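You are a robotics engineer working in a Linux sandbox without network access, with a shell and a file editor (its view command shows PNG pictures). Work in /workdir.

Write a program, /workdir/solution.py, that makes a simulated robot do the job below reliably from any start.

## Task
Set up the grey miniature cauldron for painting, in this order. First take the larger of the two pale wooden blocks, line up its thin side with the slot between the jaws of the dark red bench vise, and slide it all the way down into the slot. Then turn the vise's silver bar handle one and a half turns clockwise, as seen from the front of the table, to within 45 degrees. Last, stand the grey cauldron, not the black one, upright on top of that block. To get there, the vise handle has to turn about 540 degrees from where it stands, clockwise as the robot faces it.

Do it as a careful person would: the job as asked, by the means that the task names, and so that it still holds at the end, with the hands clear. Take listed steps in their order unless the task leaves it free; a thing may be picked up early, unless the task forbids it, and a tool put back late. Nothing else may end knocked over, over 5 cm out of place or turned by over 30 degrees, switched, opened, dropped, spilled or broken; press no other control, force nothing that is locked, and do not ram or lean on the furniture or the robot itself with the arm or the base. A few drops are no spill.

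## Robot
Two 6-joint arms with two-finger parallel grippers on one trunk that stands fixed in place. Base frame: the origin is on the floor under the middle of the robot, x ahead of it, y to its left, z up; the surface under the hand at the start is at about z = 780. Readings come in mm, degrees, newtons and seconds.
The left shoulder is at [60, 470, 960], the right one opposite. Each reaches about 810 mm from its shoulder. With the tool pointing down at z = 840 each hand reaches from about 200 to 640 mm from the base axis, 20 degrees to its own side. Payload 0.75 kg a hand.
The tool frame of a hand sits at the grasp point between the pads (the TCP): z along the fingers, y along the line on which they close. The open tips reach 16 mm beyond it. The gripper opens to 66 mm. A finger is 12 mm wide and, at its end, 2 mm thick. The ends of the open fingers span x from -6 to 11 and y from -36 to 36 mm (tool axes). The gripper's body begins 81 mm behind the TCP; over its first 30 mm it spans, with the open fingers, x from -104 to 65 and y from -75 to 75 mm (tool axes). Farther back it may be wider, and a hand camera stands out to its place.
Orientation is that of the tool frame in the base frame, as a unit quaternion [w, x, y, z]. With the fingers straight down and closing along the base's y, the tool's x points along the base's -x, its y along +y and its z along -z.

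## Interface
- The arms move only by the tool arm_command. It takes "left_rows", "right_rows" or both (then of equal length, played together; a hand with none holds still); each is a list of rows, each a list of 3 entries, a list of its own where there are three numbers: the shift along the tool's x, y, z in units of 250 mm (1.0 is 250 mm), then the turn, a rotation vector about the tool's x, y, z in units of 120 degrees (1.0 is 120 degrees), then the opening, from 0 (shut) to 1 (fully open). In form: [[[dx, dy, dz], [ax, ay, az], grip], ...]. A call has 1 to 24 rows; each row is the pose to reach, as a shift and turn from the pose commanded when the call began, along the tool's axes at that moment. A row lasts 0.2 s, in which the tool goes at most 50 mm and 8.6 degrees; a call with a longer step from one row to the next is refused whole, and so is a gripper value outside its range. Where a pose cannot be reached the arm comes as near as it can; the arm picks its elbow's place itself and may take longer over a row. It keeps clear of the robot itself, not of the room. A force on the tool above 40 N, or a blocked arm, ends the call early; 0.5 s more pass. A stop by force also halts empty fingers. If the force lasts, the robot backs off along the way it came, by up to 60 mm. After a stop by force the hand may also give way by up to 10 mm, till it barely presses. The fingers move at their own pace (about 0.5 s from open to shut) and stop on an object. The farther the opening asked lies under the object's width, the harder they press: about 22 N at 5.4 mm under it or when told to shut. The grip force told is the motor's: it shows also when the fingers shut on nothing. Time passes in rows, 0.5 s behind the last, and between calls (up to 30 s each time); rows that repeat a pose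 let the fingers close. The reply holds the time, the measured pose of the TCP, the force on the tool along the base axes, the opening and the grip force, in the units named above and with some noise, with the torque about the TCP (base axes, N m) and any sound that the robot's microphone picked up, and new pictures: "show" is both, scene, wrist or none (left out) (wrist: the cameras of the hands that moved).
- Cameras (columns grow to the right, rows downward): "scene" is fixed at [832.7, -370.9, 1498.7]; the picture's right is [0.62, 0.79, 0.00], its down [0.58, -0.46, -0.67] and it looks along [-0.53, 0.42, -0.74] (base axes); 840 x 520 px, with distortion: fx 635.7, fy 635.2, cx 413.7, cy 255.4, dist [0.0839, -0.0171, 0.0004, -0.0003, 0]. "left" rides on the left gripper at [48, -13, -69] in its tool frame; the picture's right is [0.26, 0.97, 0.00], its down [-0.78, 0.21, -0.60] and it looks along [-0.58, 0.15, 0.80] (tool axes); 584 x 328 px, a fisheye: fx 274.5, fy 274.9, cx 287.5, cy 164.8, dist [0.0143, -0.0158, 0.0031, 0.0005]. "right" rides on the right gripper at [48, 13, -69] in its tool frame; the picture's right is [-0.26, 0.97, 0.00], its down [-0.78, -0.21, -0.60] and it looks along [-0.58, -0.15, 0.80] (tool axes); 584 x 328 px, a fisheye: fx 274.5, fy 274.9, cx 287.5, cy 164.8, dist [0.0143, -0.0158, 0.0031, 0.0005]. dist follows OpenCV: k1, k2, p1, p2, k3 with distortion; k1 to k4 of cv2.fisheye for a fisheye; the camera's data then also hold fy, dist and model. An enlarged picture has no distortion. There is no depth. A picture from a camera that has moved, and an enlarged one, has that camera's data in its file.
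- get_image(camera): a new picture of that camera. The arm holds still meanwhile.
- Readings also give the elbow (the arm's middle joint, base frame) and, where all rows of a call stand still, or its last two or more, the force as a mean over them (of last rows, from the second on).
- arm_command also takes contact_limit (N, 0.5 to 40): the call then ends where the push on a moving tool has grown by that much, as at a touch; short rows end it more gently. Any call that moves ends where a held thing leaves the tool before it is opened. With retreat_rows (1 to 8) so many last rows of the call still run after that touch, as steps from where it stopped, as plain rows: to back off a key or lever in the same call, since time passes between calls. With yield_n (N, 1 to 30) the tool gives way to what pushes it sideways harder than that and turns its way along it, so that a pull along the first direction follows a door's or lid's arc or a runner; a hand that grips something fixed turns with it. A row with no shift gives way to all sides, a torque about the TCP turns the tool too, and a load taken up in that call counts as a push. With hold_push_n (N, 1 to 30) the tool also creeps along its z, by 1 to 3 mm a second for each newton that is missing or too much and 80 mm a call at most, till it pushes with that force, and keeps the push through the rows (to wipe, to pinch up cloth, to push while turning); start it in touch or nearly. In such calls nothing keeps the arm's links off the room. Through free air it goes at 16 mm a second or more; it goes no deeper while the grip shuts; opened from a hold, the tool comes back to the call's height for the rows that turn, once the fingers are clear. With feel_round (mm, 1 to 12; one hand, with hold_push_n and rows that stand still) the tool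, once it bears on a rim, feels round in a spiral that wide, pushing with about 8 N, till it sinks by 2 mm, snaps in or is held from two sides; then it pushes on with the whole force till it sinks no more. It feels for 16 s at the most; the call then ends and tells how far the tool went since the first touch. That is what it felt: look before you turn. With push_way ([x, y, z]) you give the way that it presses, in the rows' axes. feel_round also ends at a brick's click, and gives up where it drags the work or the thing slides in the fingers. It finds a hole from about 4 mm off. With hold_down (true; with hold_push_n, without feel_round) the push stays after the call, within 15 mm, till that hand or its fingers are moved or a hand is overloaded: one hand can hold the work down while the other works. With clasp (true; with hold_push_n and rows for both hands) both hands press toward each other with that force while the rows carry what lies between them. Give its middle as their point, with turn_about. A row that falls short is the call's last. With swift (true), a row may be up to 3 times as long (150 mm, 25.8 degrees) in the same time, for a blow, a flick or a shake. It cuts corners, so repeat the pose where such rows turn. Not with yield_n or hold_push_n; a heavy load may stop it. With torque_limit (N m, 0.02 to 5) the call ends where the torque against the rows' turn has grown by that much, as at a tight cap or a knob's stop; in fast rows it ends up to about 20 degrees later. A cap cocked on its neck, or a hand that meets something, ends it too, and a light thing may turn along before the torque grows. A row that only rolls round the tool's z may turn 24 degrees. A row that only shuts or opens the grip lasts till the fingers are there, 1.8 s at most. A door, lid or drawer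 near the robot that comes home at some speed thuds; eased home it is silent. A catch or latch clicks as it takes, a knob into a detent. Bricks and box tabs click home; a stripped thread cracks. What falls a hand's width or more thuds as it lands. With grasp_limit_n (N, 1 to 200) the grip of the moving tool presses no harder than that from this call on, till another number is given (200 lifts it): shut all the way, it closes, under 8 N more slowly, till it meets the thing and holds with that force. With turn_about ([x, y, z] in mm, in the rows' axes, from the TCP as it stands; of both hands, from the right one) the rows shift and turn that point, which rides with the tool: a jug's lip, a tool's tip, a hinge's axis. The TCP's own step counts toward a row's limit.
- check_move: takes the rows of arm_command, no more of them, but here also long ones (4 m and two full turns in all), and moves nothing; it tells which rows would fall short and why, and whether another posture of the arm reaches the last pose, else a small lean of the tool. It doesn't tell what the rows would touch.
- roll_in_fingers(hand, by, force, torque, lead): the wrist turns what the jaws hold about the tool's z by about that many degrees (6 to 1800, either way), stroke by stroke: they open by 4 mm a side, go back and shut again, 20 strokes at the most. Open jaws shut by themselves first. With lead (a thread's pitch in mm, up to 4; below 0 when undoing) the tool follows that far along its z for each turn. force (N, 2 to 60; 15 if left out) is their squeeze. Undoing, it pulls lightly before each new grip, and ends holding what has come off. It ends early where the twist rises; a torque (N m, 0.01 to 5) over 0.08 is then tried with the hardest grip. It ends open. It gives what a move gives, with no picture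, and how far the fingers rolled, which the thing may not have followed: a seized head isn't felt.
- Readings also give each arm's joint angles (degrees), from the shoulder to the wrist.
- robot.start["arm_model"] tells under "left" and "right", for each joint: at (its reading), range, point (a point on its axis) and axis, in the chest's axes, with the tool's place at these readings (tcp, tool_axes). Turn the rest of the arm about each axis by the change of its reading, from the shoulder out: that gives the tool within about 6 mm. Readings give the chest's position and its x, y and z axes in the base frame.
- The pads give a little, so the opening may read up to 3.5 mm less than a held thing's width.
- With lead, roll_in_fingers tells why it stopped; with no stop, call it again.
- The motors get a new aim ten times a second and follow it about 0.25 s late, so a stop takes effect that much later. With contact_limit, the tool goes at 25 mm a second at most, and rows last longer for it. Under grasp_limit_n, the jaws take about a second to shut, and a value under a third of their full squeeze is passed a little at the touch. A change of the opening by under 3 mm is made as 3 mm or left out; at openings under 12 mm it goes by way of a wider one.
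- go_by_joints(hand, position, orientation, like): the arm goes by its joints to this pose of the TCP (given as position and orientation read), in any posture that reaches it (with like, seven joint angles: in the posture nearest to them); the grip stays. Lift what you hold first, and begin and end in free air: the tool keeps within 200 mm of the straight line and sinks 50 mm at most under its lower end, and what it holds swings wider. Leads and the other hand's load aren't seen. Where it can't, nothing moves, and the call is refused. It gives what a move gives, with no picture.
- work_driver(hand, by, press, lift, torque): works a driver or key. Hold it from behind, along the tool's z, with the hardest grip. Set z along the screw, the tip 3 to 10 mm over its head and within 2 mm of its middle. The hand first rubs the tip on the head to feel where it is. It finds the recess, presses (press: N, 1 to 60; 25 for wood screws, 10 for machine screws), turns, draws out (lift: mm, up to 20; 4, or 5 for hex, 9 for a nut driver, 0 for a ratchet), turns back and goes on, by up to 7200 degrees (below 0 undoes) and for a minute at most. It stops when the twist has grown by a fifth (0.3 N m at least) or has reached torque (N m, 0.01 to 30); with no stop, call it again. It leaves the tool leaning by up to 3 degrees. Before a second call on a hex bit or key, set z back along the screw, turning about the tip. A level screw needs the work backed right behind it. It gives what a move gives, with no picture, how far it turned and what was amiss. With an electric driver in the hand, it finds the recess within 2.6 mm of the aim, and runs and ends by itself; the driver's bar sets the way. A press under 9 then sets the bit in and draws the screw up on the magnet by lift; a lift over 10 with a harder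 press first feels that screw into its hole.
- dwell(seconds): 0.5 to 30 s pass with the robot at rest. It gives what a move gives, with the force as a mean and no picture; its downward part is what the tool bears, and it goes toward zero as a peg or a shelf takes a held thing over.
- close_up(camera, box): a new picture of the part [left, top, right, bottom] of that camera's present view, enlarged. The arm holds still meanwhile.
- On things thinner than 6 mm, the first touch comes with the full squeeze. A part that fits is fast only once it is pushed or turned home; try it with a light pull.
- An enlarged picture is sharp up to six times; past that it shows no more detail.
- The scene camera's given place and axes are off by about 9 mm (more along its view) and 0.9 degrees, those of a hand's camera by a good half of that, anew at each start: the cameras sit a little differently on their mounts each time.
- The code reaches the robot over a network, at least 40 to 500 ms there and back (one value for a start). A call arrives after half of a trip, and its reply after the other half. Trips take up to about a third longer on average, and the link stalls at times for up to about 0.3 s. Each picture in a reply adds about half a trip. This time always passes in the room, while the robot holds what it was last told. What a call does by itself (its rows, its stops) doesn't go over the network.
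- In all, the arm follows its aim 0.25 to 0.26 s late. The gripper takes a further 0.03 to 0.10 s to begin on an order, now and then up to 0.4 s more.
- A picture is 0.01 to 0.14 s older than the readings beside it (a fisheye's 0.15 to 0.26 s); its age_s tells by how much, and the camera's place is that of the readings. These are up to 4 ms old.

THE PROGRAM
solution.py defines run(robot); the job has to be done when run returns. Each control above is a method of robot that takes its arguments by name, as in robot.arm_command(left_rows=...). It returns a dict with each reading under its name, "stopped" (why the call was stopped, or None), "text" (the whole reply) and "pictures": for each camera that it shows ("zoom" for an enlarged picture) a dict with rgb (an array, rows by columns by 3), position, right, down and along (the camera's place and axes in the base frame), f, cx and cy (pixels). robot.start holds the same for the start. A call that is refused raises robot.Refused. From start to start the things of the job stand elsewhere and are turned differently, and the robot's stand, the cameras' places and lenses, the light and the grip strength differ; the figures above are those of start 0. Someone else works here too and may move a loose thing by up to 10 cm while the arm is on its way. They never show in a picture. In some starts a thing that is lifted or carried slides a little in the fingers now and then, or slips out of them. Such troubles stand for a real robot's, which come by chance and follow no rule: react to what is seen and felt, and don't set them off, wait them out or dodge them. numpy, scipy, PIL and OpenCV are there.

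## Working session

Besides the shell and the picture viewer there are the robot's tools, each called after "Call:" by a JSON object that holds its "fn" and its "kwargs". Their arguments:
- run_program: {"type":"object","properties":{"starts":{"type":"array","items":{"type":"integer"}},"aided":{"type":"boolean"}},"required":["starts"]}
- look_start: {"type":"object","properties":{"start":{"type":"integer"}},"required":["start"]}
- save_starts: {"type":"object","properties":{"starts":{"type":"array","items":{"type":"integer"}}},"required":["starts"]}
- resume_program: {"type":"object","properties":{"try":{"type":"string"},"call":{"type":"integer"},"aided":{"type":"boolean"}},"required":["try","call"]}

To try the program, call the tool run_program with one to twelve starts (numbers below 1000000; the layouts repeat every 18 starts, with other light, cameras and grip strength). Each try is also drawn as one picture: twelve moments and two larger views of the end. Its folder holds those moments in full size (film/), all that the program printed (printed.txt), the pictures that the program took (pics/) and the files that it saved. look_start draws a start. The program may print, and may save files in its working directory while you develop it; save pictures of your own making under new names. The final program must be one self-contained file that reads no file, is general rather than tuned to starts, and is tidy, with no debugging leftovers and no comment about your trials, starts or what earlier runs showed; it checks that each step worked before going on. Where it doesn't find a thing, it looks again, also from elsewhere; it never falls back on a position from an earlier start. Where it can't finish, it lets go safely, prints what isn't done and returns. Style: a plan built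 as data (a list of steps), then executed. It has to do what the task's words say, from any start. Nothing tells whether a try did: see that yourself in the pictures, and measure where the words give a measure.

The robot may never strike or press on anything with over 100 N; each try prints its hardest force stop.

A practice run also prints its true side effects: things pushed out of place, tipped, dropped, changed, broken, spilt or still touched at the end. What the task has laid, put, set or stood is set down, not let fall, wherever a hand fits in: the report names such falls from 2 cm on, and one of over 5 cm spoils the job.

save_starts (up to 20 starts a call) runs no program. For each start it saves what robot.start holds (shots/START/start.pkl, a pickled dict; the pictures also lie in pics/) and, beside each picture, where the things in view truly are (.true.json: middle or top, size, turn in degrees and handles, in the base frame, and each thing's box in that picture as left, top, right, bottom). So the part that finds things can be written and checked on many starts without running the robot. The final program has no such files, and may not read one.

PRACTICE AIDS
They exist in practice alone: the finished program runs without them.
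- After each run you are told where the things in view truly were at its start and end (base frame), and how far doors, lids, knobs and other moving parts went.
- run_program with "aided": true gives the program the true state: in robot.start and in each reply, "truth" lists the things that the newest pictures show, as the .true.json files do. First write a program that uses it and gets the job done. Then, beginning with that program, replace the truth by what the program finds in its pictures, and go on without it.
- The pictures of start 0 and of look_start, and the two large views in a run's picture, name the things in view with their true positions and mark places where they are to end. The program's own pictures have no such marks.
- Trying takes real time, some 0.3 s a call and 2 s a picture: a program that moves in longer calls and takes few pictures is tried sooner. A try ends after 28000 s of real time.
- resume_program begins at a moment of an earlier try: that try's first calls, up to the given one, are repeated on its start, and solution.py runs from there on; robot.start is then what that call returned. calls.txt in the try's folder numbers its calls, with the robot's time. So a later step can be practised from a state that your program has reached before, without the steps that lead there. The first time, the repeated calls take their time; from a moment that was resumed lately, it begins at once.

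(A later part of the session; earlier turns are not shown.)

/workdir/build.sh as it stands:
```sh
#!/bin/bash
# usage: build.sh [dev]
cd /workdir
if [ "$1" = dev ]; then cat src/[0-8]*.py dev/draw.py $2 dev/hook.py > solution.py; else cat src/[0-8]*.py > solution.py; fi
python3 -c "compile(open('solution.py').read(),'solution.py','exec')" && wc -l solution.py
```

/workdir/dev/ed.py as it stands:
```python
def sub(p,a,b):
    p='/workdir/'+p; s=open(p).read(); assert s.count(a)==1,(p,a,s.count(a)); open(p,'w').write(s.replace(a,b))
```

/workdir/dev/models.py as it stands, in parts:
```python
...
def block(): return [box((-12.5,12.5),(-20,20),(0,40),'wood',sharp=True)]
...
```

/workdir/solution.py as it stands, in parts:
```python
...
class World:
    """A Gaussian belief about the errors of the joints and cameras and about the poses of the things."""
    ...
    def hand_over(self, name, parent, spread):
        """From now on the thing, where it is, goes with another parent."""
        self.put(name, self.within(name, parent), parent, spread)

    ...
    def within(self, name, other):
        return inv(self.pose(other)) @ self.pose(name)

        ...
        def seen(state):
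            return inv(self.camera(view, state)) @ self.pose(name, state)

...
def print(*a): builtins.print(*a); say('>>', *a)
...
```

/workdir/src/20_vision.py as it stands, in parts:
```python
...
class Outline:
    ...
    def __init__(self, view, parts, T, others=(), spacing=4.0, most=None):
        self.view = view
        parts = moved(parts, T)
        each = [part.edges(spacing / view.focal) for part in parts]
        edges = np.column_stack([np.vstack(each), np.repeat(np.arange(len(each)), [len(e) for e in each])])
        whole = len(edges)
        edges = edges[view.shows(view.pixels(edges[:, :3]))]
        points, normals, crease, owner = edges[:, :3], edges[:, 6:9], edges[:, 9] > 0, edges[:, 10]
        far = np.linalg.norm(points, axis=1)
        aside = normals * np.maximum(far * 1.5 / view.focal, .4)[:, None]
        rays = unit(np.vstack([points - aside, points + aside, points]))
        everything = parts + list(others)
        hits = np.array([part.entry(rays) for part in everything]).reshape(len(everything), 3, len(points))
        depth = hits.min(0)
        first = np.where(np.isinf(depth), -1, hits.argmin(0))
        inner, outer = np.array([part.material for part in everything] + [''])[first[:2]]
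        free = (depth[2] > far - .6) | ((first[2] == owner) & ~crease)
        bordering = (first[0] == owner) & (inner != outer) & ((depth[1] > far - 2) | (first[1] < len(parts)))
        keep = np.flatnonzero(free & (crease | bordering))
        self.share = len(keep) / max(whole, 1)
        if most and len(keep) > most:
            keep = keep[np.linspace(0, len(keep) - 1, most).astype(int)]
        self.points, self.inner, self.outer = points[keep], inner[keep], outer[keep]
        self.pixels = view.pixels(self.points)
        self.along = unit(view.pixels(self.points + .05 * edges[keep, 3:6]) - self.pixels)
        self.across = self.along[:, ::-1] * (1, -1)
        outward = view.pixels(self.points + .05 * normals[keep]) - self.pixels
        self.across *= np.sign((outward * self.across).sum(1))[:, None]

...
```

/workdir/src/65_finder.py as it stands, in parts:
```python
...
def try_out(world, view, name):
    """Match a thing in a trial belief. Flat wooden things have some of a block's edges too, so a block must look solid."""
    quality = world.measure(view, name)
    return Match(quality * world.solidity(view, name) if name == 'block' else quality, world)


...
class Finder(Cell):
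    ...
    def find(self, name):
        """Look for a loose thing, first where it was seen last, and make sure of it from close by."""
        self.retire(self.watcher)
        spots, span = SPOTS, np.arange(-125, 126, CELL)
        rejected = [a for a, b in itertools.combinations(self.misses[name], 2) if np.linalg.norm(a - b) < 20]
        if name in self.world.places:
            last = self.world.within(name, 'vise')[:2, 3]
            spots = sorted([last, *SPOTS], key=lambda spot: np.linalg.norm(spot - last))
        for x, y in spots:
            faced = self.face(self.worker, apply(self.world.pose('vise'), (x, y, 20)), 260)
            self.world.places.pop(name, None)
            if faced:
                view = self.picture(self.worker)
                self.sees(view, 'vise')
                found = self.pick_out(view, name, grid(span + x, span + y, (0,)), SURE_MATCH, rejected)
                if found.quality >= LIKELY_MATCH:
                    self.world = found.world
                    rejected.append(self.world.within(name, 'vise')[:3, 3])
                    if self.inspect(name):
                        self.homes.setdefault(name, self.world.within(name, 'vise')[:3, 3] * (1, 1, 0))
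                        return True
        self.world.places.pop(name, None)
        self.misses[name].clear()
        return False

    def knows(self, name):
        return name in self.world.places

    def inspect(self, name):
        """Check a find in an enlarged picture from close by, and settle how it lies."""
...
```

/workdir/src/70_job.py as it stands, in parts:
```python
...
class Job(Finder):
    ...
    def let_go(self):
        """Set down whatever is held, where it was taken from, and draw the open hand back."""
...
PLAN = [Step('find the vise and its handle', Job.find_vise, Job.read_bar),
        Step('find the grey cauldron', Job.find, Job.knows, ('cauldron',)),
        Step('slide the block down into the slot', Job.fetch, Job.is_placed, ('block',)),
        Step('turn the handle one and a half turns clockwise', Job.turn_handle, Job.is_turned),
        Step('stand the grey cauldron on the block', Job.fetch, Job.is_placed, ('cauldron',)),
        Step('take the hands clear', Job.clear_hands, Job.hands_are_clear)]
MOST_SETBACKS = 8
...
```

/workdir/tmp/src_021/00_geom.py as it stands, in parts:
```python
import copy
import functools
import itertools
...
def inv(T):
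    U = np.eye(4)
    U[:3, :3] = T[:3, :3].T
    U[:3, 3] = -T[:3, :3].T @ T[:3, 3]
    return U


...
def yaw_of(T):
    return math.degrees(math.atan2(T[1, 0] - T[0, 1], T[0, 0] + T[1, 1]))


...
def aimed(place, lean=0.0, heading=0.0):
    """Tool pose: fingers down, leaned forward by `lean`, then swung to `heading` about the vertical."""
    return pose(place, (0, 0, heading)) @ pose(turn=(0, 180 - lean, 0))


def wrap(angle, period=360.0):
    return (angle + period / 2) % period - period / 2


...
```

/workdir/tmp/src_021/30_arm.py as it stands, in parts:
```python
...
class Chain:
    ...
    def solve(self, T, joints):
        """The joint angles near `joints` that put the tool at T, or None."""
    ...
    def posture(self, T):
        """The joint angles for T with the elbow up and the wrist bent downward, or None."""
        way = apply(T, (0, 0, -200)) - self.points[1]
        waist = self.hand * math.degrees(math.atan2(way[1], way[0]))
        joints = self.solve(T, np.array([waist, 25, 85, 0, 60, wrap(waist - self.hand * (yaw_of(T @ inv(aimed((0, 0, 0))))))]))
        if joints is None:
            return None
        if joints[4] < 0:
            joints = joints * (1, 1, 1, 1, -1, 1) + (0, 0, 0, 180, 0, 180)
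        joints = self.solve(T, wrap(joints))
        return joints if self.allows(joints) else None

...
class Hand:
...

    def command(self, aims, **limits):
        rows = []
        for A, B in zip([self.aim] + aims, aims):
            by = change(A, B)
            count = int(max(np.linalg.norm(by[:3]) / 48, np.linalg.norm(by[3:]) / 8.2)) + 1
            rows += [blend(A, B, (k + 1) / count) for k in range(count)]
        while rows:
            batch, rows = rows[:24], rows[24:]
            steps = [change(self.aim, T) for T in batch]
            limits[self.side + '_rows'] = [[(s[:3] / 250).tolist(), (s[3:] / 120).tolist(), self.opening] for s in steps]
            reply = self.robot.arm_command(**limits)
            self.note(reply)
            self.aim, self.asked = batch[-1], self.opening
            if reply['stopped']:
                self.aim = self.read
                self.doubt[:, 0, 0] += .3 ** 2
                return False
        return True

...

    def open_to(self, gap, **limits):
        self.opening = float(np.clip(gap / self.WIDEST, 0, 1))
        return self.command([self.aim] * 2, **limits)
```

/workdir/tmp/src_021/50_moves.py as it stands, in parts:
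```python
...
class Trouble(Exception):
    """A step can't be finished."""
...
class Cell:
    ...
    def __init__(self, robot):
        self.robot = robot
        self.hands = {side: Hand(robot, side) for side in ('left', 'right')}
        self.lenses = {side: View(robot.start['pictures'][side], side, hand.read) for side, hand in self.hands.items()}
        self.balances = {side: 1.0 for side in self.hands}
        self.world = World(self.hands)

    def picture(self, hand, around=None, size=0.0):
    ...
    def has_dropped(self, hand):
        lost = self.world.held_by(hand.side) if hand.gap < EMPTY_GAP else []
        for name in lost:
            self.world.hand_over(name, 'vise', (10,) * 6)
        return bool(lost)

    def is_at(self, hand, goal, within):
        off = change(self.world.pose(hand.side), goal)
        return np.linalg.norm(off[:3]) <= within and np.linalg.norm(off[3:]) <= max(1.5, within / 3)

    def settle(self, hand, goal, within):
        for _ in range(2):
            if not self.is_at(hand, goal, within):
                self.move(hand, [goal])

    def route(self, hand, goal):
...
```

```bash
cd /workdir; cat src/70_job.py; ls dev; cat dev/log.sh dev/sum.sh dev/inj.py dev/hook.py
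```

```text
# ---------------------------------------------------------------- the job

class Job(Finder):
    def __init__(self, robot):
        super().__init__(robot)
        self.turned, self.bar = 0.0, None
        self.origins, self.placed = {}, set()

    def goals(self, name):
        """The poses in which a thing may end: the block on the slot's floor, the cauldron on the block."""
        seat = raised(self.world.pose('vise'), SLOT_FLOOR)
        if name == 'cauldron':
            block = min((self.world.pose('block') @ S for S in BLOCK_TURNS),
                        key=lambda T: np.linalg.norm(change(seat, T)[3:]))
            seat = pose(apply(block, Z * BLOCK_HALF[2]), Z * yaw_of(block))
        return [seat @ goal for goal in LOADS[name].goals]

    def nearest_goal(self, name):
        return min(self.goals(name), key=lambda goal: np.linalg.norm(change(goal, self.world.pose(name))[3:]))

    def miss(self, name):
        """A thing's shift and turn from the goal that it is turned most like, in the vise's axes."""
        T, goal = self.world.pose(name), self.nearest_goal(name)
        return (np.array([T[:3, 3] - goal[:3, 3], turn_of(T @ inv(goal))]) @ self.world.pose('vise')[:3, :3]).ravel()

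    def best_goal(self, name, goals, grasp, joints):
        """The cost of the best goal for a thing held by this grasp, coming from this posture, and that goal."""
        load, hand, options = LOADS[name], self.worker, []
        for goal in goals:
            poses, cost = [goal @ grasp, raised(goal, load.heights[0]) @ grasp], np.inf
            if poses[0][2, 2] < 0:
                cost = self.cost(hand, poses, np.mean(load.gaps), (name,))
            if np.isfinite(cost):
                cost += np.abs(hand.chain.posture(poses[0]) - joints).max() / 40
            options.append((cost, goal))
        return min(options, key=lambda option: option[0])

    def best_grasp(self, name, goals, grasps):
        """The grasp that is best for taking a thing where it lies and for bringing it to a goal, or None."""
        hand, best = self.worker, (np.inf, None)
        for rank, grasp in enumerate(grasps):
            T, cost = self.world.pose(name) @ grasp, 2 * rank / len(grasps)
            cost += self.cost(hand, [T, T @ pose(-45 * Z)], Hand.WIDEST) if T[2, 2] < 0 else np.inf
            if cost < best[0]:
                cost += self.best_goal(name, goals, grasp, hand.chain.posture(T))[0]
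                best = min(best, (cost, grasp), key=lambda option: option[0])
        return best[1]

    def take(self, name, grasp):
        hand, world = self.worker, self.world
        if grasp is None:
            self.misses[name].append(world.within(name, 'vise')[:3, 3])
            raise Trouble('there is no room to take hold of the %s' % name)
        hand.opening = 1.0
        self.travel(hand, world.pose(name) @ grasp @ pose(-45 * Z))
        for back, step in ((14, 8), (0, 4)):
            world.loosen(name, (3, 3, 0, 0, 0, 3))
            if not self.look(hand, 'vise', name):
                self.misses[name].append(world.within(name, 'vise')[:3, 3])
                raise Trouble('the %s is no longer where it was' % name)
            if not self.move(hand, [world.pose(name) @ grasp @ pose(-back * Z)], step):
                raise Trouble('the fingers have met something')
        self.settle(hand, world.pose(name) @ grasp, 1.5)
        hand.open_to(0)
        least, most = LOADS[name].gaps
        if not least <= hand.gap <= most:
            raise Trouble('the fingers have not got a good hold of the %s' % name)
        self.origins[name] = world.within(name, 'vise')
        world.hand_over(name, hand.side, (3, 2, 3, 3, 5, 3))
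        self.move(hand, [raised(world.pose(hand.side), 20)])
        if not self.sees_held(name):
            raise Trouble('the %s is not to be seen in the fingers' % name)

    def sees_held(self, name):
        """Measure the held thing in the fingers, in which it may have slid."""
        view, seen = self.picture(self.worker), False
        for slide in (1, 3):
            if not seen:
                self.world.loosen(name, slide * np.array([2, .5, 2, 1, 4, 1]))
                seen = self.sees(view, name)
        self.sees(view, 'vise')
        return seen

    def examine(self, name, first=False):
        """Measure the held thing and its seat with both cameras."""
        seen = self.sees_held(name)
        view = self.side_view()
        if name == 'cauldron':
            if not self.sees(view, 'block') and first:
                self.placed.clear()
                raise Trouble('the block is not to be seen in the slot')
            if first:
                self.sees(view, name)
                self.world.spin(view, name, POT_MARKS, Z, grid((0, 180), range(-15, 16, 3)).sum(1))
        if not (self.sees(view, name) or seen):
            raise Trouble('the %s is not to be seen in the fingers' % name)

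    def tool_for(self, name, goal):
        return goal @ self.world.within(self.worker.side, name)

    def ease(self, name, height):
        """Inch the held thing to the middle of its seat and down to this height over it."""
        hand, world = self.worker, self.world
        lever = np.radians(np.cross(Z, world.pose(name)[:3, 3] - hand.chain.points[0])) @ world.pose('vise')[:3, 0]
        spare = self.miss(name)[2] - height + 8
        for _ in range(14):
            off = self.miss(name)
            if abs(off[0]) > .6 * LOADS[name].slack[0]:
                hand.inch(swing=np.clip(-off[0] / lever, -.25, .25))
            elif off[2] > height and spare > 0:
                sink = min(off[2] - height + 1.5, 4)
                spare -= sink
                hand.inch(sink=sink)
            else:
                return

    def lower(self, name):
        """Bring the held thing down in stages, looking after each. False if it strays or doesn't get there."""
        load = LOADS[name]
        for height in load.heights[1:]:
            self.move(self.worker, [self.tool_for(name, raised(self.nearest_goal(name), height))], 4)
            self.examine(name)
            if self.miss(name)[2] > height + 7:
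                return False
        for height in (5, 1, 1, 1, 1):
            self.ease(name, height)
            self.examine(name)
            off = self.miss(name)
            if off[2] > height + 4 or abs(off[1]) > load.slack[1] or np.abs(off[3:]).max() > 5:
                return False
            if off[2] < 1.5 and abs(off[0]) <= load.slack[0]:
                return True
        return False

    def lay(self, name):
        hand, top = self.worker, LOADS[name].heights[0]
        for attempt in range(4):
            cost, goal = self.best_goal(name, self.goals(name), self.world.within(hand.side, name), hand.joints)
            if not np.isfinite(cost):
                break
            if attempt:
                self.move(hand, [raised(self.world.pose(hand.side), top - self.miss(name)[2])], free=False)
            self.travel(hand, self.tool_for(name, raised(goal, top)), 5)
            self.watch()
            self.examine(name, first=True)
            if self.lower(name):
                return self.release(name)
        raise Trouble('the %s does not get to its place' % name)

    def release(self, name):
        self.world.hand_over(name, 'vise', (1, 1, 1, 1, 1, 2))
        self.worker.open_to(self.worker.gap + 14)
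        self.back_off(self.worker, 50)

    def set_down(self, name, T):
        self.travel(self.worker, self.tool_for(name, raised(T, 20)))
        self.move(self.worker, [self.tool_for(name, raised(T, -2))], 4, free=False)
        self.release(name)

    def park(self, name):
        """Put a thing where one of the loose things has first stood, as far as can be from the rest."""
        load, hand, world = LOADS[name], self.worker, self.world
        rest = np.array([HUB] + [world.within(other, 'vise')[:3, 3] for other in LOADS if other != name])
        home = max(self.homes.values(), key=lambda spot: np.linalg.norm(rest - spot, axis=1).min())
        goals = [world.pose('vise') @ pose(home) @ T for T in load.parked]
        self.take(name, self.best_grasp(name, goals, load.steep + load.grasps))
        self.set_down(name, self.best_goal(name, goals, world.within(hand.side, name), hand.joints)[1])

    def fetch(self, name):
        """Find a thing and bring it to its goal; if it lies too awkwardly for that, by way of a free place."""
        for _ in range(2):
            if not self.find(name):
                raise Trouble('the %s is not to be seen' % name)
            if self.is_placed(name):
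                return
            grasp = self.best_grasp(name, self.goals(name), LOADS[name].grasps)
            if grasp is not None:
                self.take(name, grasp)
                return self.lay(name)
            self.park(name)

    def is_placed(self, name):
        """Whether the two cameras, with the hand out of the way, have found the thing at its goal."""
        if name not in self.placed and self.knows(name) and np.linalg.norm(self.miss(name)[:3]) < 25:
            self.face(self.worker, self.world.pose(name)[:3, 3], 215)
            self.watch()
            self.world.loosen(name, (2, 2, 1.5, 4, 4, 3))
            self.look(self.worker, 'vise')
            views = self.side_view(), self.picture(self.worker, self.world.pose(name)[:3, 3], 110)
            quality = max(self.world.measure(view, name) for view in views)
            if quality >= SURE_MATCH and np.all(np.abs(self.miss(name)[:5]) < (7, 13, 3, 6, 6)):
                self.placed.add(name)
        return name in self.placed

    def read_bar(self, pushed=0.0):
        """Read the bar from in front and count on how far it has turned. False if it isn't to be seen."""
        if self.worker is None:
            return False
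        hand, world = self.worker, self.world
        hand.opening = 1.0
        self.travel(hand, world.pose('vise') @ aimed((-170, 0, 80), 42), 8)
        view = self.picture(hand)
        world.put('handle', pose(HUB), 'jaw', (.7, .2, .2, 1, .2, .2))
        if not self.sees(view, 'vise'):
            return False
        world.spin(view, 'handle', HANDLE, X, range(0, 180, 3))
        if not self.sees(view, 'handle'):
            return False
        before, self.bar = self.bar, turn_of(world.within('handle', 'jaw'))[0] + 90
        if before is not None:
            self.turned += pushed / 2 + wrap(self.bar - before - pushed / 2, 180)
        world.places['jaw'] = 'vise', pose(X * JAW_TRAVEL * self.turned)
        return True

    def stroke(self):
        """Push one end of the bar round with the shut fingers, and read how far it has gone."""
        hand, world = self.worker, self.world
        way = math.copysign(1, TURN - self.turned)
        begin = wrap(way * self.bar - 42, 180) + 42
        push = min(STROKE[-1, 0] - begin, 125, abs(TURN - self.turned))
        arc = [world.pose('jaw') @ pushing(a, way) for a in np.linspace(begin - 32, begin + push, int(push / 12) + 4)]
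        hand.opening = 0.0
        self.travel(hand, arc[0] @ pose(-35 * Z), 3)
        done = self.move(hand, arc + arc[-1:] * 2, 7, free=False)
        self.move(hand, [world.pose(hand.side) @ pose(-35 * Z)], 10, free=False)
        world.put('handle', pose(HUB, X * (way * (begin + push) - 90)), 'jaw', np.zeros(6))
        if not self.read_bar(way * push):
            raise Trouble('the handle is not to be seen')
        if not done:
            raise Trouble('the hand has been stopped at the handle')

    def turn_handle(self):
        """Move the cauldron if it is in the way of the strokes, then stroke until the count is full."""
        arc = [self.world.pose('jaw') @ pushing(angle, 1) for angle in STROKE[:, 0]]
        if self.find('cauldron') and self.clearance(self.worker, arc, 0.0, ('vise', 'jaw', 'handle', 'block')) < 4:
            self.park('cauldron')
        for _ in range(14):
            if not self.is_turned():
                self.stroke()

    def is_turned(self):
        return abs(self.turned - TURN) <= TURN_SLACK

    def clear_hands(self):
        for hand in sorted(self.hands.values(), key=lambda hand: hand is not self.worker):
            self.retire(hand)

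    def hands_are_clear(self):
        return all(np.linalg.norm(self.world.within(side, 'vise')[:3, 3]) > 300 for side in self.hands)

    def let_go(self):
        """Set down whatever is held, where it was taken from, and draw the open hand back."""
        hand = self.worker
        if hand is None:
            return
        hand.note(self.robot.dwell(seconds=1))
        self.has_dropped(hand)
        for name in self.world.held_by(hand.side):
            return self.set_down(name, self.world.pose('vise') @ self.origins[name])
        hand.open_to(Hand.WIDEST)
        self.back_off(hand)


# ---------------------------------------------------------------- the plan

class Step(NamedTuple):
    words: str
    do: Callable
    is_done: Callable
    things: tuple = ()


PLAN = [Step('find the vise and its handle', Job.find_vise, Job.read_bar),
        Step('find the grey cauldron', Job.find, Job.knows, ('cauldron',)),
        Step('slide the block down into the slot', Job.fetch, Job.is_placed, ('block',)),
        Step('turn the handle one and a half turns clockwise', Job.turn_handle, Job.is_turned),
        Step('stand the grey cauldron on the block', Job.fetch, Job.is_placed, ('cauldron',)),
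        Step('take the hands clear', Job.clear_hands, Job.hands_are_clear)]
MOST_SETBACKS = 8


def run(robot):
    """Work through the plan. After a setback, let go and check the steps again from the top."""
    job, left = Job(robot), PLAN
    for setbacks in range(MOST_SETBACKS + 1):
        try:
            if setbacks:
                job.let_go()
            if setbacks == MOST_SETBACKS:
                job.clear_hands()
                break
            for index, step in enumerate(PLAN):
                left = PLAN[index:]
                if not step.is_done(job, *step.things):
                    step.do(job, *step.things)
                    if not step.is_done(job, *step.things):
                        raise Trouble('the check after it has failed')
            print('Done. The handle has turned %.0f degrees.' % job.turned)
            return
        except (Trouble, robot.Refused, np.linalg.LinAlgError) as trouble:
            print('Setback in "%s": %s.' % (left[0].words, trouble))
    print('Not done: %s.' % '; '.join(step.words for step in left))
E.pkl
FP.pkl
P.pkl
Ts.pkl
a1.py
b1.py
b2.py
b3.py
b4.py
ba.py
base.py
c1.py
cap.py
draw.py
dump.py
e1.py
e2.py
e3.py
e4.py
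e5.py
ed.py
fit.py
g1.py
g2.py
g3.py
h1.py
h2.py
hook.py
inj.py
j1.py
kin.py
lib.py
lib2.py
log.sh
models.py
mont.py
p1.py
p2.py
plot.py
q1.py
r1.py
rp.py
s1.py
s2.py
s3.py
s4.py
s5.py
s6.py
s7.py
s8.py
sh.py
show.py
sum.sh
t1.py
t2.py
t3.py
t4.py
t5.py
t6.py
t7.py
t8.py
t9.py
v1.py
v2.py
v3.py
views.pkl
views2.pkl
vis.py
x1.py
x2.py
#!/bin/bash
# compact log: log.sh RUN [from] [to]
sed -e 's/  */ /g; s/\[ /[/g; s/ \]/]/g; s/ by \[0\. 0\. 0\. 0\. 0\. 0\.\]//; s/\. / /g; s/\.\]/]/g; s/-0 /0 /g' runs/$1/debug.txt | grep -v 'None stops so far: [0-9]*, the hardest at [0-9]* N$' | sed -n "${2:-1},${3:-1000}p"
#!/bin/bash
for r in "$@"; do echo "#### $r"; grep -E '==|##|!!|>>|INJECT' runs/$r/debug.txt | grep -vE 'read_bar|stroke|== end (find_vise|take|release|lay|inspect|let_go|find True)|== (inspect|release|lay|lower|is_placed)|is_placed False' | sed -e 's/  */ /g; s/\[ /[/g' | cut -c1-${W:-150}; done


# dev only: open the fingers on the way, to practise the recovery
import os, re, zlib
INJ = dict(todo=None)
def _inject():
    old_follow, old_init = Hand.follow, Cell.__init__
    def init(s, robot):
        old_init(s, robot)
        seed = zlib.crc32(robot.start['pictures']['scene']['rgb'].tobytes())
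        rng = np.random.default_rng(seed)
        INJ['todo'] = {n: int(os.getcwd()[-1]) / 10 + .05 for n in DROPS}
        say('INJECT', os.getcwd(), INJ['todo'])
    def follow(s, postures, free=True):
        w = DEV['job'].world
        for name in w.held_by(s.side):
            if name in INJ['todo']:
                V = inv(w.pose('vise')); err = w.state[w.slots[s.side]]; grip = w.within(name, s.side)
                at = [(V @ s.chain.tool(q + err) @ grip)[:3, 3] for q in postures]
                o = DEV['job'].origins[name][:3, 3]; share = INJ['todo'][name]
                far = np.linalg.norm(o[:2])
                prog = [min(p[2] - o[2], 60) / 60 * .25 + .75 * (1 - np.linalg.norm(p[:2]) / far) for p in at]
                hit = [k for k, p in enumerate(prog) if p >= share]
                if hit:
                    del INJ['todo'][name]
                    old_follow(s, postures[:hit[0] + 1], free)
                    say('   ## DROP', name, 'at', at[hit[0]])
                    s.open_to(s.gap + 12); s.open_to(0)
                    return False
        return old_follow(s, postures, free)
    Hand.follow, Cell.__init__ = follow, init
_inject()


# ================================================================ development hooks
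import pickle, time
np.set_printoptions(linewidth=200, suppress=True, precision=1)
DEV = dict(n=0, truth={}, job=None, clock=0, last=None, log=[], calls=0)
TRUE = {'block': 'wooden block', 'cauldron': 'miniature cauldron', 'handle': 'vise handle', 'jaw': 'vise jaw'}
import builtins
DBG = open('debug.txt', 'w')
def say(*a): builtins.print(*a, file=DBG, flush=True)
def print(*a): builtins.print(*a); say('>>', *a)
class Spy:
    def __init__(s, robot):
        s._r = robot; s.start = robot.start; s.Refused = robot.Refused; s.old = []
        if 'REPLAY' in globals():
            s.start, log = pickle.load(open('/workdir/runs/%s/log.pkl' % REPLAY[0], 'rb')); s.old = log[:REPLAY[1]]
        DEV['start'] = s.start; s.take(s.start)
    def take(s, r):
        if 'truth' in r and r['truth']:
            DEV['truth'] = {t['name']: t for t in r['truth']}
            for n in ('block', 'cauldron'):
                t = DEV['truth'].get(TRUE[n]); job = DEV['job']
                if t:
                    old = DEV.get('at' + n); DEV['at' + n] = c = np.array(t['centre'])
                    if old is not None and np.linalg.norm(old - c) > 4 and not (job and job.world.places.get(n, ' ')[0] in job.hands):
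                        say('   ## TRUE', n, 'moved', old, '->', c, 'yaw', t['yaw'] + 90, 'tilt', t['tilt'], 'call', DEV['calls'])
        if 'clock' in r: DEV['clock'] = r['clock']
    def __getattr__(s, k):
        f = getattr(s._r, k)
        def g(**kw):
            if s.old: name, kw, r = s.old.pop(0); assert name == k, (name, k, DEV['calls'])
            else: r = f(**kw)
            DEV['calls'] += 1; s.take(r)
            DEV['log'].append((k, kw, r))
            lines = [l for l in r['text'].split('\n') if l.strip() and 'joints allow' not in l and 'stops so far' not in l and not l.startswith(('left_', 'right_', 'clock', 'chest', 'truth'))]
            if k not in ('get_image', 'close_up') and (r['stopped'] or lines): say('   !!', DEV['calls'], k, r['stopped'], ' | '.join(lines)[:400])
            return r
        return g
def flush():
    if DEV['last']:
        view, n, notes = DEV['last']; DEV['last'] = None
        im = overlay(DEV['job'].world, view, 1, 1.15)
        cv2.putText(im, '%d %s' % (n, ' '.join(notes))[:70], (4, 14), 0, .45, (0, 255, 255), 1, cv2.LINE_AA)
        cv2.imwrite('v%03d.jpg' % n, im[..., ::-1])
def hook(cls, name):
    def deco(f):
        old = getattr(cls, name)
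        setattr(cls, name, lambda s, *a, **k: f(old, s, *a, **k))
    return deco
@hook(Cell, '__init__')
def _(old, s, *a):
    DEV['job'] = s; old(s, *a)
@hook(Cell, 'picture')
def _(old, s, *a, **k):
    flush(); v = old(s, *a, **k); DEV['n'] += 1; DEV['last'] = (v, DEV['n'], [])
    say('  pic', DEV['n'], v.carrier, 'call', DEV['calls'], 't', DEV['clock']); return v
@hook(World, 'measure')
def _(old, s, view, name, *a):
    before = inv(s.camera(view, s.state)) @ s.pose(name); t = time.time()
    q = old(s, view, name, *a)
    by = change(before, inv(s.camera(view, s.state)) @ s.pose(name))
    text = '     %-8s %s by %s' % (name, 'None' if q is None else '%.2f' % q, by)
    if name == 'vise': text += ' at %s %.1f' % (s.pose(name)[:3, 3], yaw_of(s.pose(name)))
    elif name in TRUE and 'vise' in s.places:
        T = s.within(name, 'vise'); text += ' at %s %s' % (T[:3, 3], turn_of(T))
        tr, vs = DEV['truth'].get(TRUE[name]), DEV['truth'].get('vise jaws')
        if vs: DEV['vise'] = np.array(vs['top']) - [0, 0, 30]
        if tr and 'vise' in DEV:
            text += ' true %s' % (tr['now'] if 'now' in tr else '%s yaw %s tilt %s' % (np.array(tr['centre']) - DEV['vise'], tr['yaw'] + 90, tr['tilt']))
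    if s is DEV['job'].world or (q or 0) > .33 and name not in s.hands: say(text + ('' if s is DEV['job'].world else ' trial'))
    if DEV['last'] and q is not None and s is DEV['job'].world: DEV['last'][2].append('%s %.2f' % (name[:5], q))
    return q
@hook(World, 'spin')
def _(old, s, view, name, *a):
    before = s.pose(name); r = old(s, view, name, *a)
    say('     spin', name, change(before, s.pose(name))[3:], r); return r
@hook(Hand, 'follow')
def _(old, s, postures, *a, **k):
    flush(); ok = old(s, postures, *a, **k)
    want, got = s.chain.tool(postures[-1]), s.chain.tool(s.joints)
    r = DEV['log'][-1][2]
    say('  move', s.side[0], len(postures), 'to', want[:3, 3], 'off', got[:3, 3] - want[:3, 3], 'q', s.joints.round(0), 'F', r[s.side + '_ft_force'], 'gap', s.gap, '' if ok else 'STOPPED')
    return ok
@hook(Hand, 'open_to')
def _(old, s, gap, *a, **k):
    flush(); ok = old(s, gap, *a, **k); r = DEV['log'][-1][2]
    say('  grip', s.side[0], gap, '->', s.gap, r[s.side + '_finger_force'], 'F', r[s.side + '_ft_force']); return ok
for _n in ('find_vise', 'find', 'take', 'lay', 'lower', 'release', 'is_placed', 'read_bar', 'stroke', 'let_go', 'inspect', 'set_down', 'park'):
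    def _f(old, s, *a, _n=_n, **k):
        say('==', _n, *[x for x in a if isinstance(x, (str, float))], 'call', DEV['calls']); r = old(s, *a, **k)
        say('== end', _n, r, round(s.turned) if _n == 'read_bar' else s.miss(a[0]) if _n in ('lower', 'is_placed') and a[0] in s.world.places and 'block' in s.world.places else ''); return r
    hook(Job, _n)(_f)
@hook(Job, 'ease')
def _(old, s, name, h):
    n = DEV['calls']; a = s.miss(name)[:3]; old(s, name, h); say('  ease', h, a, '->', s.miss(name)[:3], 'in', DEV['calls'] - n, 'F', DEV['log'][-1][2].get(s.worker.side + '_ft_force'))
_run = run
def run(robot):
    t = time.time()
    try: _run(Spy(robot))
    finally:
        flush(); pickle.dump((DEV['start'], DEV['log']), open('log.pkl', 'wb'))
        print('END', DEV['clock'], 'calls', DEV['calls'], 'cpu', round(time.process_time(), 1))
```

```bash
cd /workdir; dev/sum.sh 022_start104 | tail -40; dev/log.sh 022_start104 | tail -60 | cut -c1-200
```

```text
#### 022_start104
INJECT /workdir/runs/022_start104 {'block': 0.45, 'cauldron': 0.45}
== find block call 18
== take block call 23
 ## DROP block at [-146.7 19. 93.2]
>> Setback in "slide the block down into the slot": the load has slipped out of the fingers.
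== let_go call 34
== find block call 39
== take block call 44
== end lower True [-2.5 -0.7 -0.7 -0.3 0.5 0.8]
== find cauldron call 77
== find cauldron call 113
== take cauldron call 118
 ## DROP cauldron at [-142. -58.2 101.8]
>> Setback in "stand the grey cauldron on the block": the load has slipped out of the fingers.
== let_go call 129
>> Setback in "find the vise and its handle": there is no clear way for the arm.
== let_go call 132
>> Setback in "find the vise and its handle": there is no clear way for the arm.
== let_go call 135
>> Setback in "find the vise and its handle": there is no clear way for the arm.
== let_go call 138
>> Setback in "find the vise and its handle": there is no clear way for the arm.
== let_go call 141
>> Setback in "find the vise and its handle": there is no clear way for the arm.
== let_go call 144
>> Setback in "find the vise and its handle": there is no clear way for the arm.
== let_go call 147
>> Not done: find the vise and its handle; find the grey cauldron; slide the block down into the slot; turn the handle one and a half turns clockwise;
>> END 336.2 calls 151 cpu 92.8
== end is_placed False [-214.6 -88.9 -69.4 -0.1 -0.1 1.4]
== take cauldron call 118
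 move r 22 to [433.7 -208 856.8] off [0.8 -1.1 -1.4] q [14 42 86 55 85 -132] F [-16.4, -1.7, 4.2] gap 65.6 
 pic 50 right call 120 t 264.7
 vise 0.63 by [0.5 -0.3 -0.4 0 0 -0.1] at [633.1 -75.6 780.4] 0.3
 cauldron 0.52 by [-0.9 -1.2 -0.5 -0.4 -0.2 -0.2] at [-221.2 -90.3 23.8] [-0.2 0.1 1.5] true [-221 -90 24] yaw 0.0 tilt 0
 move r 5 to [418.8 -186.2 840.7] off [0.3 0.2 -0.9] q [17 43 89 58 81 -133] F [3.9, -0.2, 5.2] gap 65.6 
 pic 51 right call 122 t 267.9
 vise 0.57 by [0.1 0.1 0 0 0 -0] at [633 -75.7 780.1] 0.2
 cauldron 0.42 by [0 -0.9 0.2 -0.1 0 -0.1] at [-221.2 -91.3 23.8] [-0.2 0.1 1.4] true [-221 -90 24] yaw 0.0 tilt 0
 move r 4 to [412.5 -176.8 833.9] off [-0.7 -0.2 -0.2] q [18 43 90 59 79 -134] F [3.8, -0.5, 4.4] gap 65.6 
 grip r 0 -> 49.1 23.1 F [-3.1, -2.2, 5.9]
 move r 3 to [411.4 -176.7 853.3] off [-1.5 -0.2 -1.3] q [19 41 90 58 81 -131] F [11.3, 3.3, -9.5] gap 49.1 
 pic 52 right call 126 t 274.1
 cauldron 0.36 by [-1.2 0.9 -0.1 0 1.1 -0.2] at [-224.7 -92.3 41.9] [-0.5 1.8 1.4] true [-225 -91 42] yaw 0.0 tilt 1
 vise 0.65 by [-0.1 0 -0.1 0 0 -0] at [633 -75.7 780.1] 0.2
== end take None 
== lay cauldron call 126
 ## DROP cauldron at [-142 -58.2 101.8]
 grip r 61.1 -> 61.1 0.1 F [-5.6, -1.3, 0.1]
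 grip r 0 -> 0.0 17.8 F [2.5, 1.6, 0.7]
 move r 14 to [629.4 -84.8 927.2] off [-140.4 -59.9 -16.3] q [19 37 84 66 68 -114] F [2.5, 1.6, 0.7] gap 0.0 STOPPED
>> Setback in "stand the grey cauldron on the block": the load has slipped out of the fingers.
== let_go call 129
 grip r 66.0 -> 66.0 0.0 F [-5.3, -1.0, 0.3]
 move r 5 to [495.3 -182.8 933.7] off [0.8 -0.5 0.1] q [14 34 84 64 74 -113] F [18.2, 5.5, -5.6] gap 66.0 
== end let_go None 
>> Setback in "find the vise and its handle": there is no clear way for the arm.
== let_go call 132
 grip r 66.0 -> 66.0 0.1 F [13.0, 4.1, -5.4]
 move r 5 to [501.6 -222.1 957.4] off [1.3 0.3 0.8] q [9 32 83 61 79 -112] F [-1.9, 1.2, -8.4] gap 66.0 
== end let_go None 
>> Setback in "find the vise and its handle": there is no clear way for the arm.
== let_go call 135
 grip r 66.0 -> 66.0 0.1 F [2.9, 1.7, -6.6]
 move r 5 to [509.8 -260.5 983.3] off [0.8 -0.5 0.6] q [5 30 80 59 84 -111] F [-0.8, 1.5, -8.4] gap 66.0 
== end let_go None 
>> Setback in "find the vise and its handle": there is no clear way for the arm.
== let_go call 138
 grip r 66.0 -> 66.0 0.0 F [3.4, 1.6, -6.6]
 move r 5 to [517.6 -299.3 1009] off [-0.1 -0.6 1.1] q [0 29 76 58 90 -110] F [-1.9, 1.6, -7.9] gap 66.0 
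== end let_go None 
>> Setback in "find the vise and its handle": there is no clear way for the arm.
== let_go call 141
 grip r 66.0 -> 66.0 0.1 F [2.3, 0.7, -4.5]
 move r 5 to [524.3 -338.5 1035.5] off [0.4 -0.5 0.8] q [-4 30 70 57 97 -108] F [-20.4, 2.7, -3.4] gap 66.0 
== end let_go None 
>> Setback in "find the vise and its handle": there is no clear way for the arm.
== let_go call 144
 grip r 66.0 -> 66.0 0.0 F [-14.3, 2.4, -2.0]
 move r 5 to [531.8 -377.6 1059.8] off [0.4 -0.6 -0.1] q [-9 32 62 57 104 -105] F [-21.5, 4.8, -5.1] gap 66.0 
== end let_go None 
>> Setback in "find the vise and its handle": there is no clear way for the arm.
== let_go call 147
 grip r 66.0 -> 66.0 0.2 F [-14.7, 4.1, -2.9]
 move r 5 to [539 -416.8 1083] off [-0.2 -0.6 -0.3] q [-13 35 51 58 111 -101] F [-24.0, 6.4, -7.2] gap 66.0 
== end let_go None 
 move r 19 to [347.3 -315.6 1009.2] off [0.3 1 2.8] q [30 -8 108 -3 76 31] F [-10.2, -7.4, -6.0] gap 66.0 
>> Not done: find the vise and its handle; find the grey cauldron; slide the block down into the slot; turn the handle one and a half turns clockwise; stand the grey cauldron on the block; take the ha
>> END 336.2 calls 151 cpu 92.8
```

```bash
cd /workdir; cp -r src tmp/src_022; cat dev/ed.py; awk 'length > 120 {print FILENAME": "FNR": "length}' src/*.py; grep -n "share" src/*.py | head -20; python3 -m pyflakes --version 2>&1; python3 -m pycodestyle --version 2>&1; cat runs/022_start43/printed.txt | tail; ls runs/022_start43 | head -20
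```

```text
def sub(p,a,b):
    p='/workdir/'+p; s=open(p).read(); assert s.count(a)==1,(p,a,s.count(a)); open(p,'w').write(s.replace(a,b))
src/30_arm.py: 48: 127
src/30_arm.py: 143: 121
src/65_finder.py: 17: 123
src/00_geom.py:67:def blend(A, B, share):
src/00_geom.py:68:    by = change(A, B) * share
src/10_shapes.py:52:        share = 1 - (ends[k] - at) / np.diff(ends, prepend=0)[k]
src/10_shapes.py:54:        points = a[k] + (b - a)[k] * share[:, None] + self.rounding * normal
src/20_vision.py:92:        self.share = len(keep) / max(whole, 1)
src/20_vision.py:131:        pairs = [(np.roll(self.points, len(self) // k, 0), share) for k in (2, 3, 5) for share in (.3, .5)]
src/20_vision.py:132:        points = np.vstack([self.points + (other - self.points) * share for other, share in pairs])
src/40_world.py:79:        """The share of a thing that is in the picture and isn't hidden by something else."""
python3.13: No module named pyflakes
python3.13: No module named pycodestyle
Setback in "slide the block down into the slot": the load has slipped out of the fingers.
Setback in "stand the grey cauldron on the block": the load has slipped out of the fingers.
Done. The handle has turned 545 degrees.
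END 353.5 calls 178 cpu 110.2
calls.txt
debug.txt
film
film.png
log.pkl
pics
printed.txt
solution.py
v001.jpg
v002.jpg
v003.jpg
v004.jpg
v005.jpg
v006.jpg
v007.jpg
v008.jpg
v009.jpg
v010.jpg
v011.jpg
v012.jpg
```

```bash
cd /workdir; cat > tmp/e.py <<'EOF'
exec(open('/workdir/dev/ed.py').read())
sub('src/00_geom.py', 'import copy\n', '''"""Set up the grey miniature cauldron for painting: block into the vise, handle 1.5 turns, cauldron on the block.

The hands' cameras find the things by matching their shapes to the edges in the pictures. Each match also tells the
errors of the joints and cameras, so the hand is steered by what is seen. PLAN, at the end, lists the steps.
"""
import contextlib
import copy
''')
sub('src/20_vision.py', "        whole = len(edges)\n", "")
sub('src/20_vision.py', "        self.share = len(keep) / max(whole, 1)\n", "")
sub('src/30_arm.py', """        joints = self.solve(T, np.array([waist, 25, 85, 0, 60, wrap(waist - self.hand * (yaw_of(T @ inv(aimed((0, 0, 0))))))]))
""", """        roll = wrap(waist - self.hand * yaw_of(T @ inv(aimed((0, 0, 0)))))
        joints = self.solve(T, np.array([waist, 25, 85, 0, 60, roll]))
""")
sub('src/30_arm.py', """            limits[self.side + '_rows'] = [[(s[:3] / 250).tolist(), (s[3:] / 120).tolist(), self.opening] for s in steps]
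            reply = self.robot.arm_command(**limits)
""", """            lines = [[(s[:3] / 250).tolist(), (s[3:] / 120).tolist(), self.opening] for s in steps]
            reply = self.robot.arm_command(**{self.side + '_rows': lines})
""")
sub('src/30_arm.py', "    def command(self, aims, **limits):\n", '''    def command(self, aims):
        """Send the tool through these aims, in rows no longer than the robot takes. False if it was stopped."""
''')
sub('src/30_arm.py', "def open_to(self, gap, **limits):", "def open_to(self, gap):")
sub('src/30_arm.py', "return self.command([self.aim] * 2, **limits)", "return self.command([self.aim] * 2)")
sub('src/65_finder.py', '''"""Match a thing in a trial belief. Flat wooden things have some of a block's edges too, so a block must look solid."""''',
 '''"""Match a thing in a trial belief. Flat wood has some of a block's edges too, so a block must look solid."""''')
sub('src/50_moves.py', "        self.world = World(self.hands)\n", "        self.world, self.last_seen = World(self.hands), {}\n")
sub('src/50_moves.py', """        for name in lost:
            self.world.hand_over(name, 'vise', (10,) * 6)
        return bool(lost)
""", '''        for name in lost:
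            self.forget(name)
        return bool(lost)

    def knows(self, name):
        return name in self.world.places

    def forget(self, name):
        """Give up the belief of where a thing is; the search for it will begin there."""
        if self.knows(name):
            self.last_seen[name] = self.world.within(name, 'vise')[:2, 3]
            del self.world.places[name]
''')
sub('src/65_finder.py', """    def knows(self, name):
        return name in self.world.places

""", "")
sub('src/65_finder.py', """        if name in self.world.places:
            last = self.world.within(name, 'vise')[:2, 3]
""", """        last = self.world.within(name, 'vise')[:2, 3] if self.knows(name) else self.last_seen.get(name)
        if last is not None:
""")
s = open('/workdir/src/70_job.py').read()
i = s.index("MOST_SETBACKS = 8")
s = s[:i] + '''MOST_SETBACKS, MOST_REPEATS = 9, 4


def execute(job, plan, done):
    """Do each step that its check finds undone, and check it again before going on."""
    for step in plan:
        done.discard(step)
        if not step.is_done(job, *step.things):
            step.do(job, *step.things)
            if not step.is_done(job, *step.things):
                raise Trouble('the check after "%s" has failed' % step.words)
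        done.add(step)


def run(robot):
    """Work through the plan. After a setback, let go and check the steps again from the top."""
    faults = Trouble, robot.Refused, np.linalg.LinAlgError
    job, done, setbacks = Job(robot), set(), []
    while len(setbacks) < MOST_SETBACKS and all(setbacks.count(words) < MOST_REPEATS for words in setbacks):
        try:
            if setbacks:
                job.let_go()
            execute(job, PLAN, done)
            print('Done. The handle has turned %.0f degrees.' % job.turned)
            return
        except faults as fault:
            setbacks.append(str(fault))
            print('Setback: %s.' % fault)
    for wind_down in (job.let_go, job.clear_hands):
        with contextlib.suppress(*faults):
            wind_down()
    print('Not done: %s.' % '; '.join(step.words for step in PLAN if step not in done))
'''
open('/workdir/src/70_job.py', 'w').write(s)
EOF
python3 tmp/e.py; grep -n "limits" src/*.py; ./build.sh; grep -n -B3 '^# ------' solution.py | head -70
```

```text
src/50_moves.py:48:            limits = np.array(lens.rgb.shape[1::-1])
src/50_moves.py:49:            half = min(lens.focal * size / np.linalg.norm(point), limits.min() - 2) / 2
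src/50_moves.py:50:            middle = np.clip(lens.pixels(point), half + 1, limits - half - 1)
1464 solution.py
16-from scipy.spatial.transform import Rotation
17-
18-
19:# ---------------------------------------------------------------- poses (4 x 4; mm and degrees)
--
100-    return 1 / (1 + np.exp(-np.clip(x, -30, 30)))
101-
102-
103:# ---------------------------------------------------------------- shapes of the things
--
224-SHAPES = {'vise': VISE, 'jaw': JAW, 'handle': HANDLE, 'block': BLOCK, 'cauldron': POT}
225-
226-
227:# ---------------------------------------------------------------- matching shapes to pictures
--
425-    return max(fits, key=lambda fit: fit[0])
426-
427-
428:# ---------------------------------------------------------------- the arms
--
589-        return self.command([self.aim] * 2)
590-
591-
592:# ---------------------------------------------------------------- what is known of the hands and the things
--
735-        return best[:count]
736-
737-
738:# ---------------------------------------------------------------- looking and moving
--
927-
928-
929-
930:# ---------------------------------------------------------------- how the things lie, are held and are set down
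--
995-    return with_tip_at(HUB + (0, way * y, z), 36, 0, FINGERTIP - 9 * Z)
996-
997-
998:# ---------------------------------------------------------------- finding the things
--
1152-        return view
1153-
1154-
1155:# ---------------------------------------------------------------- the job
--
1415-        self.back_off(hand)
1416-
1417-
1418:# ---------------------------------------------------------------- the plan
```

```bash
cd /workdir; python3 - <<'EOF'
s=open('src/50_moves.py').read().rstrip('\n')+'\n'
open('src/50_moves.py','w').write(s)
EOF
./build.sh dev; grep -n -B3 '^# ------.*how the things' solution.py
```

```text
1575 solution.py
926-        return np.isfinite(min(costs))
927-
928-
929:# ---------------------------------------------------------------- how the things lie, are held and are set down
```

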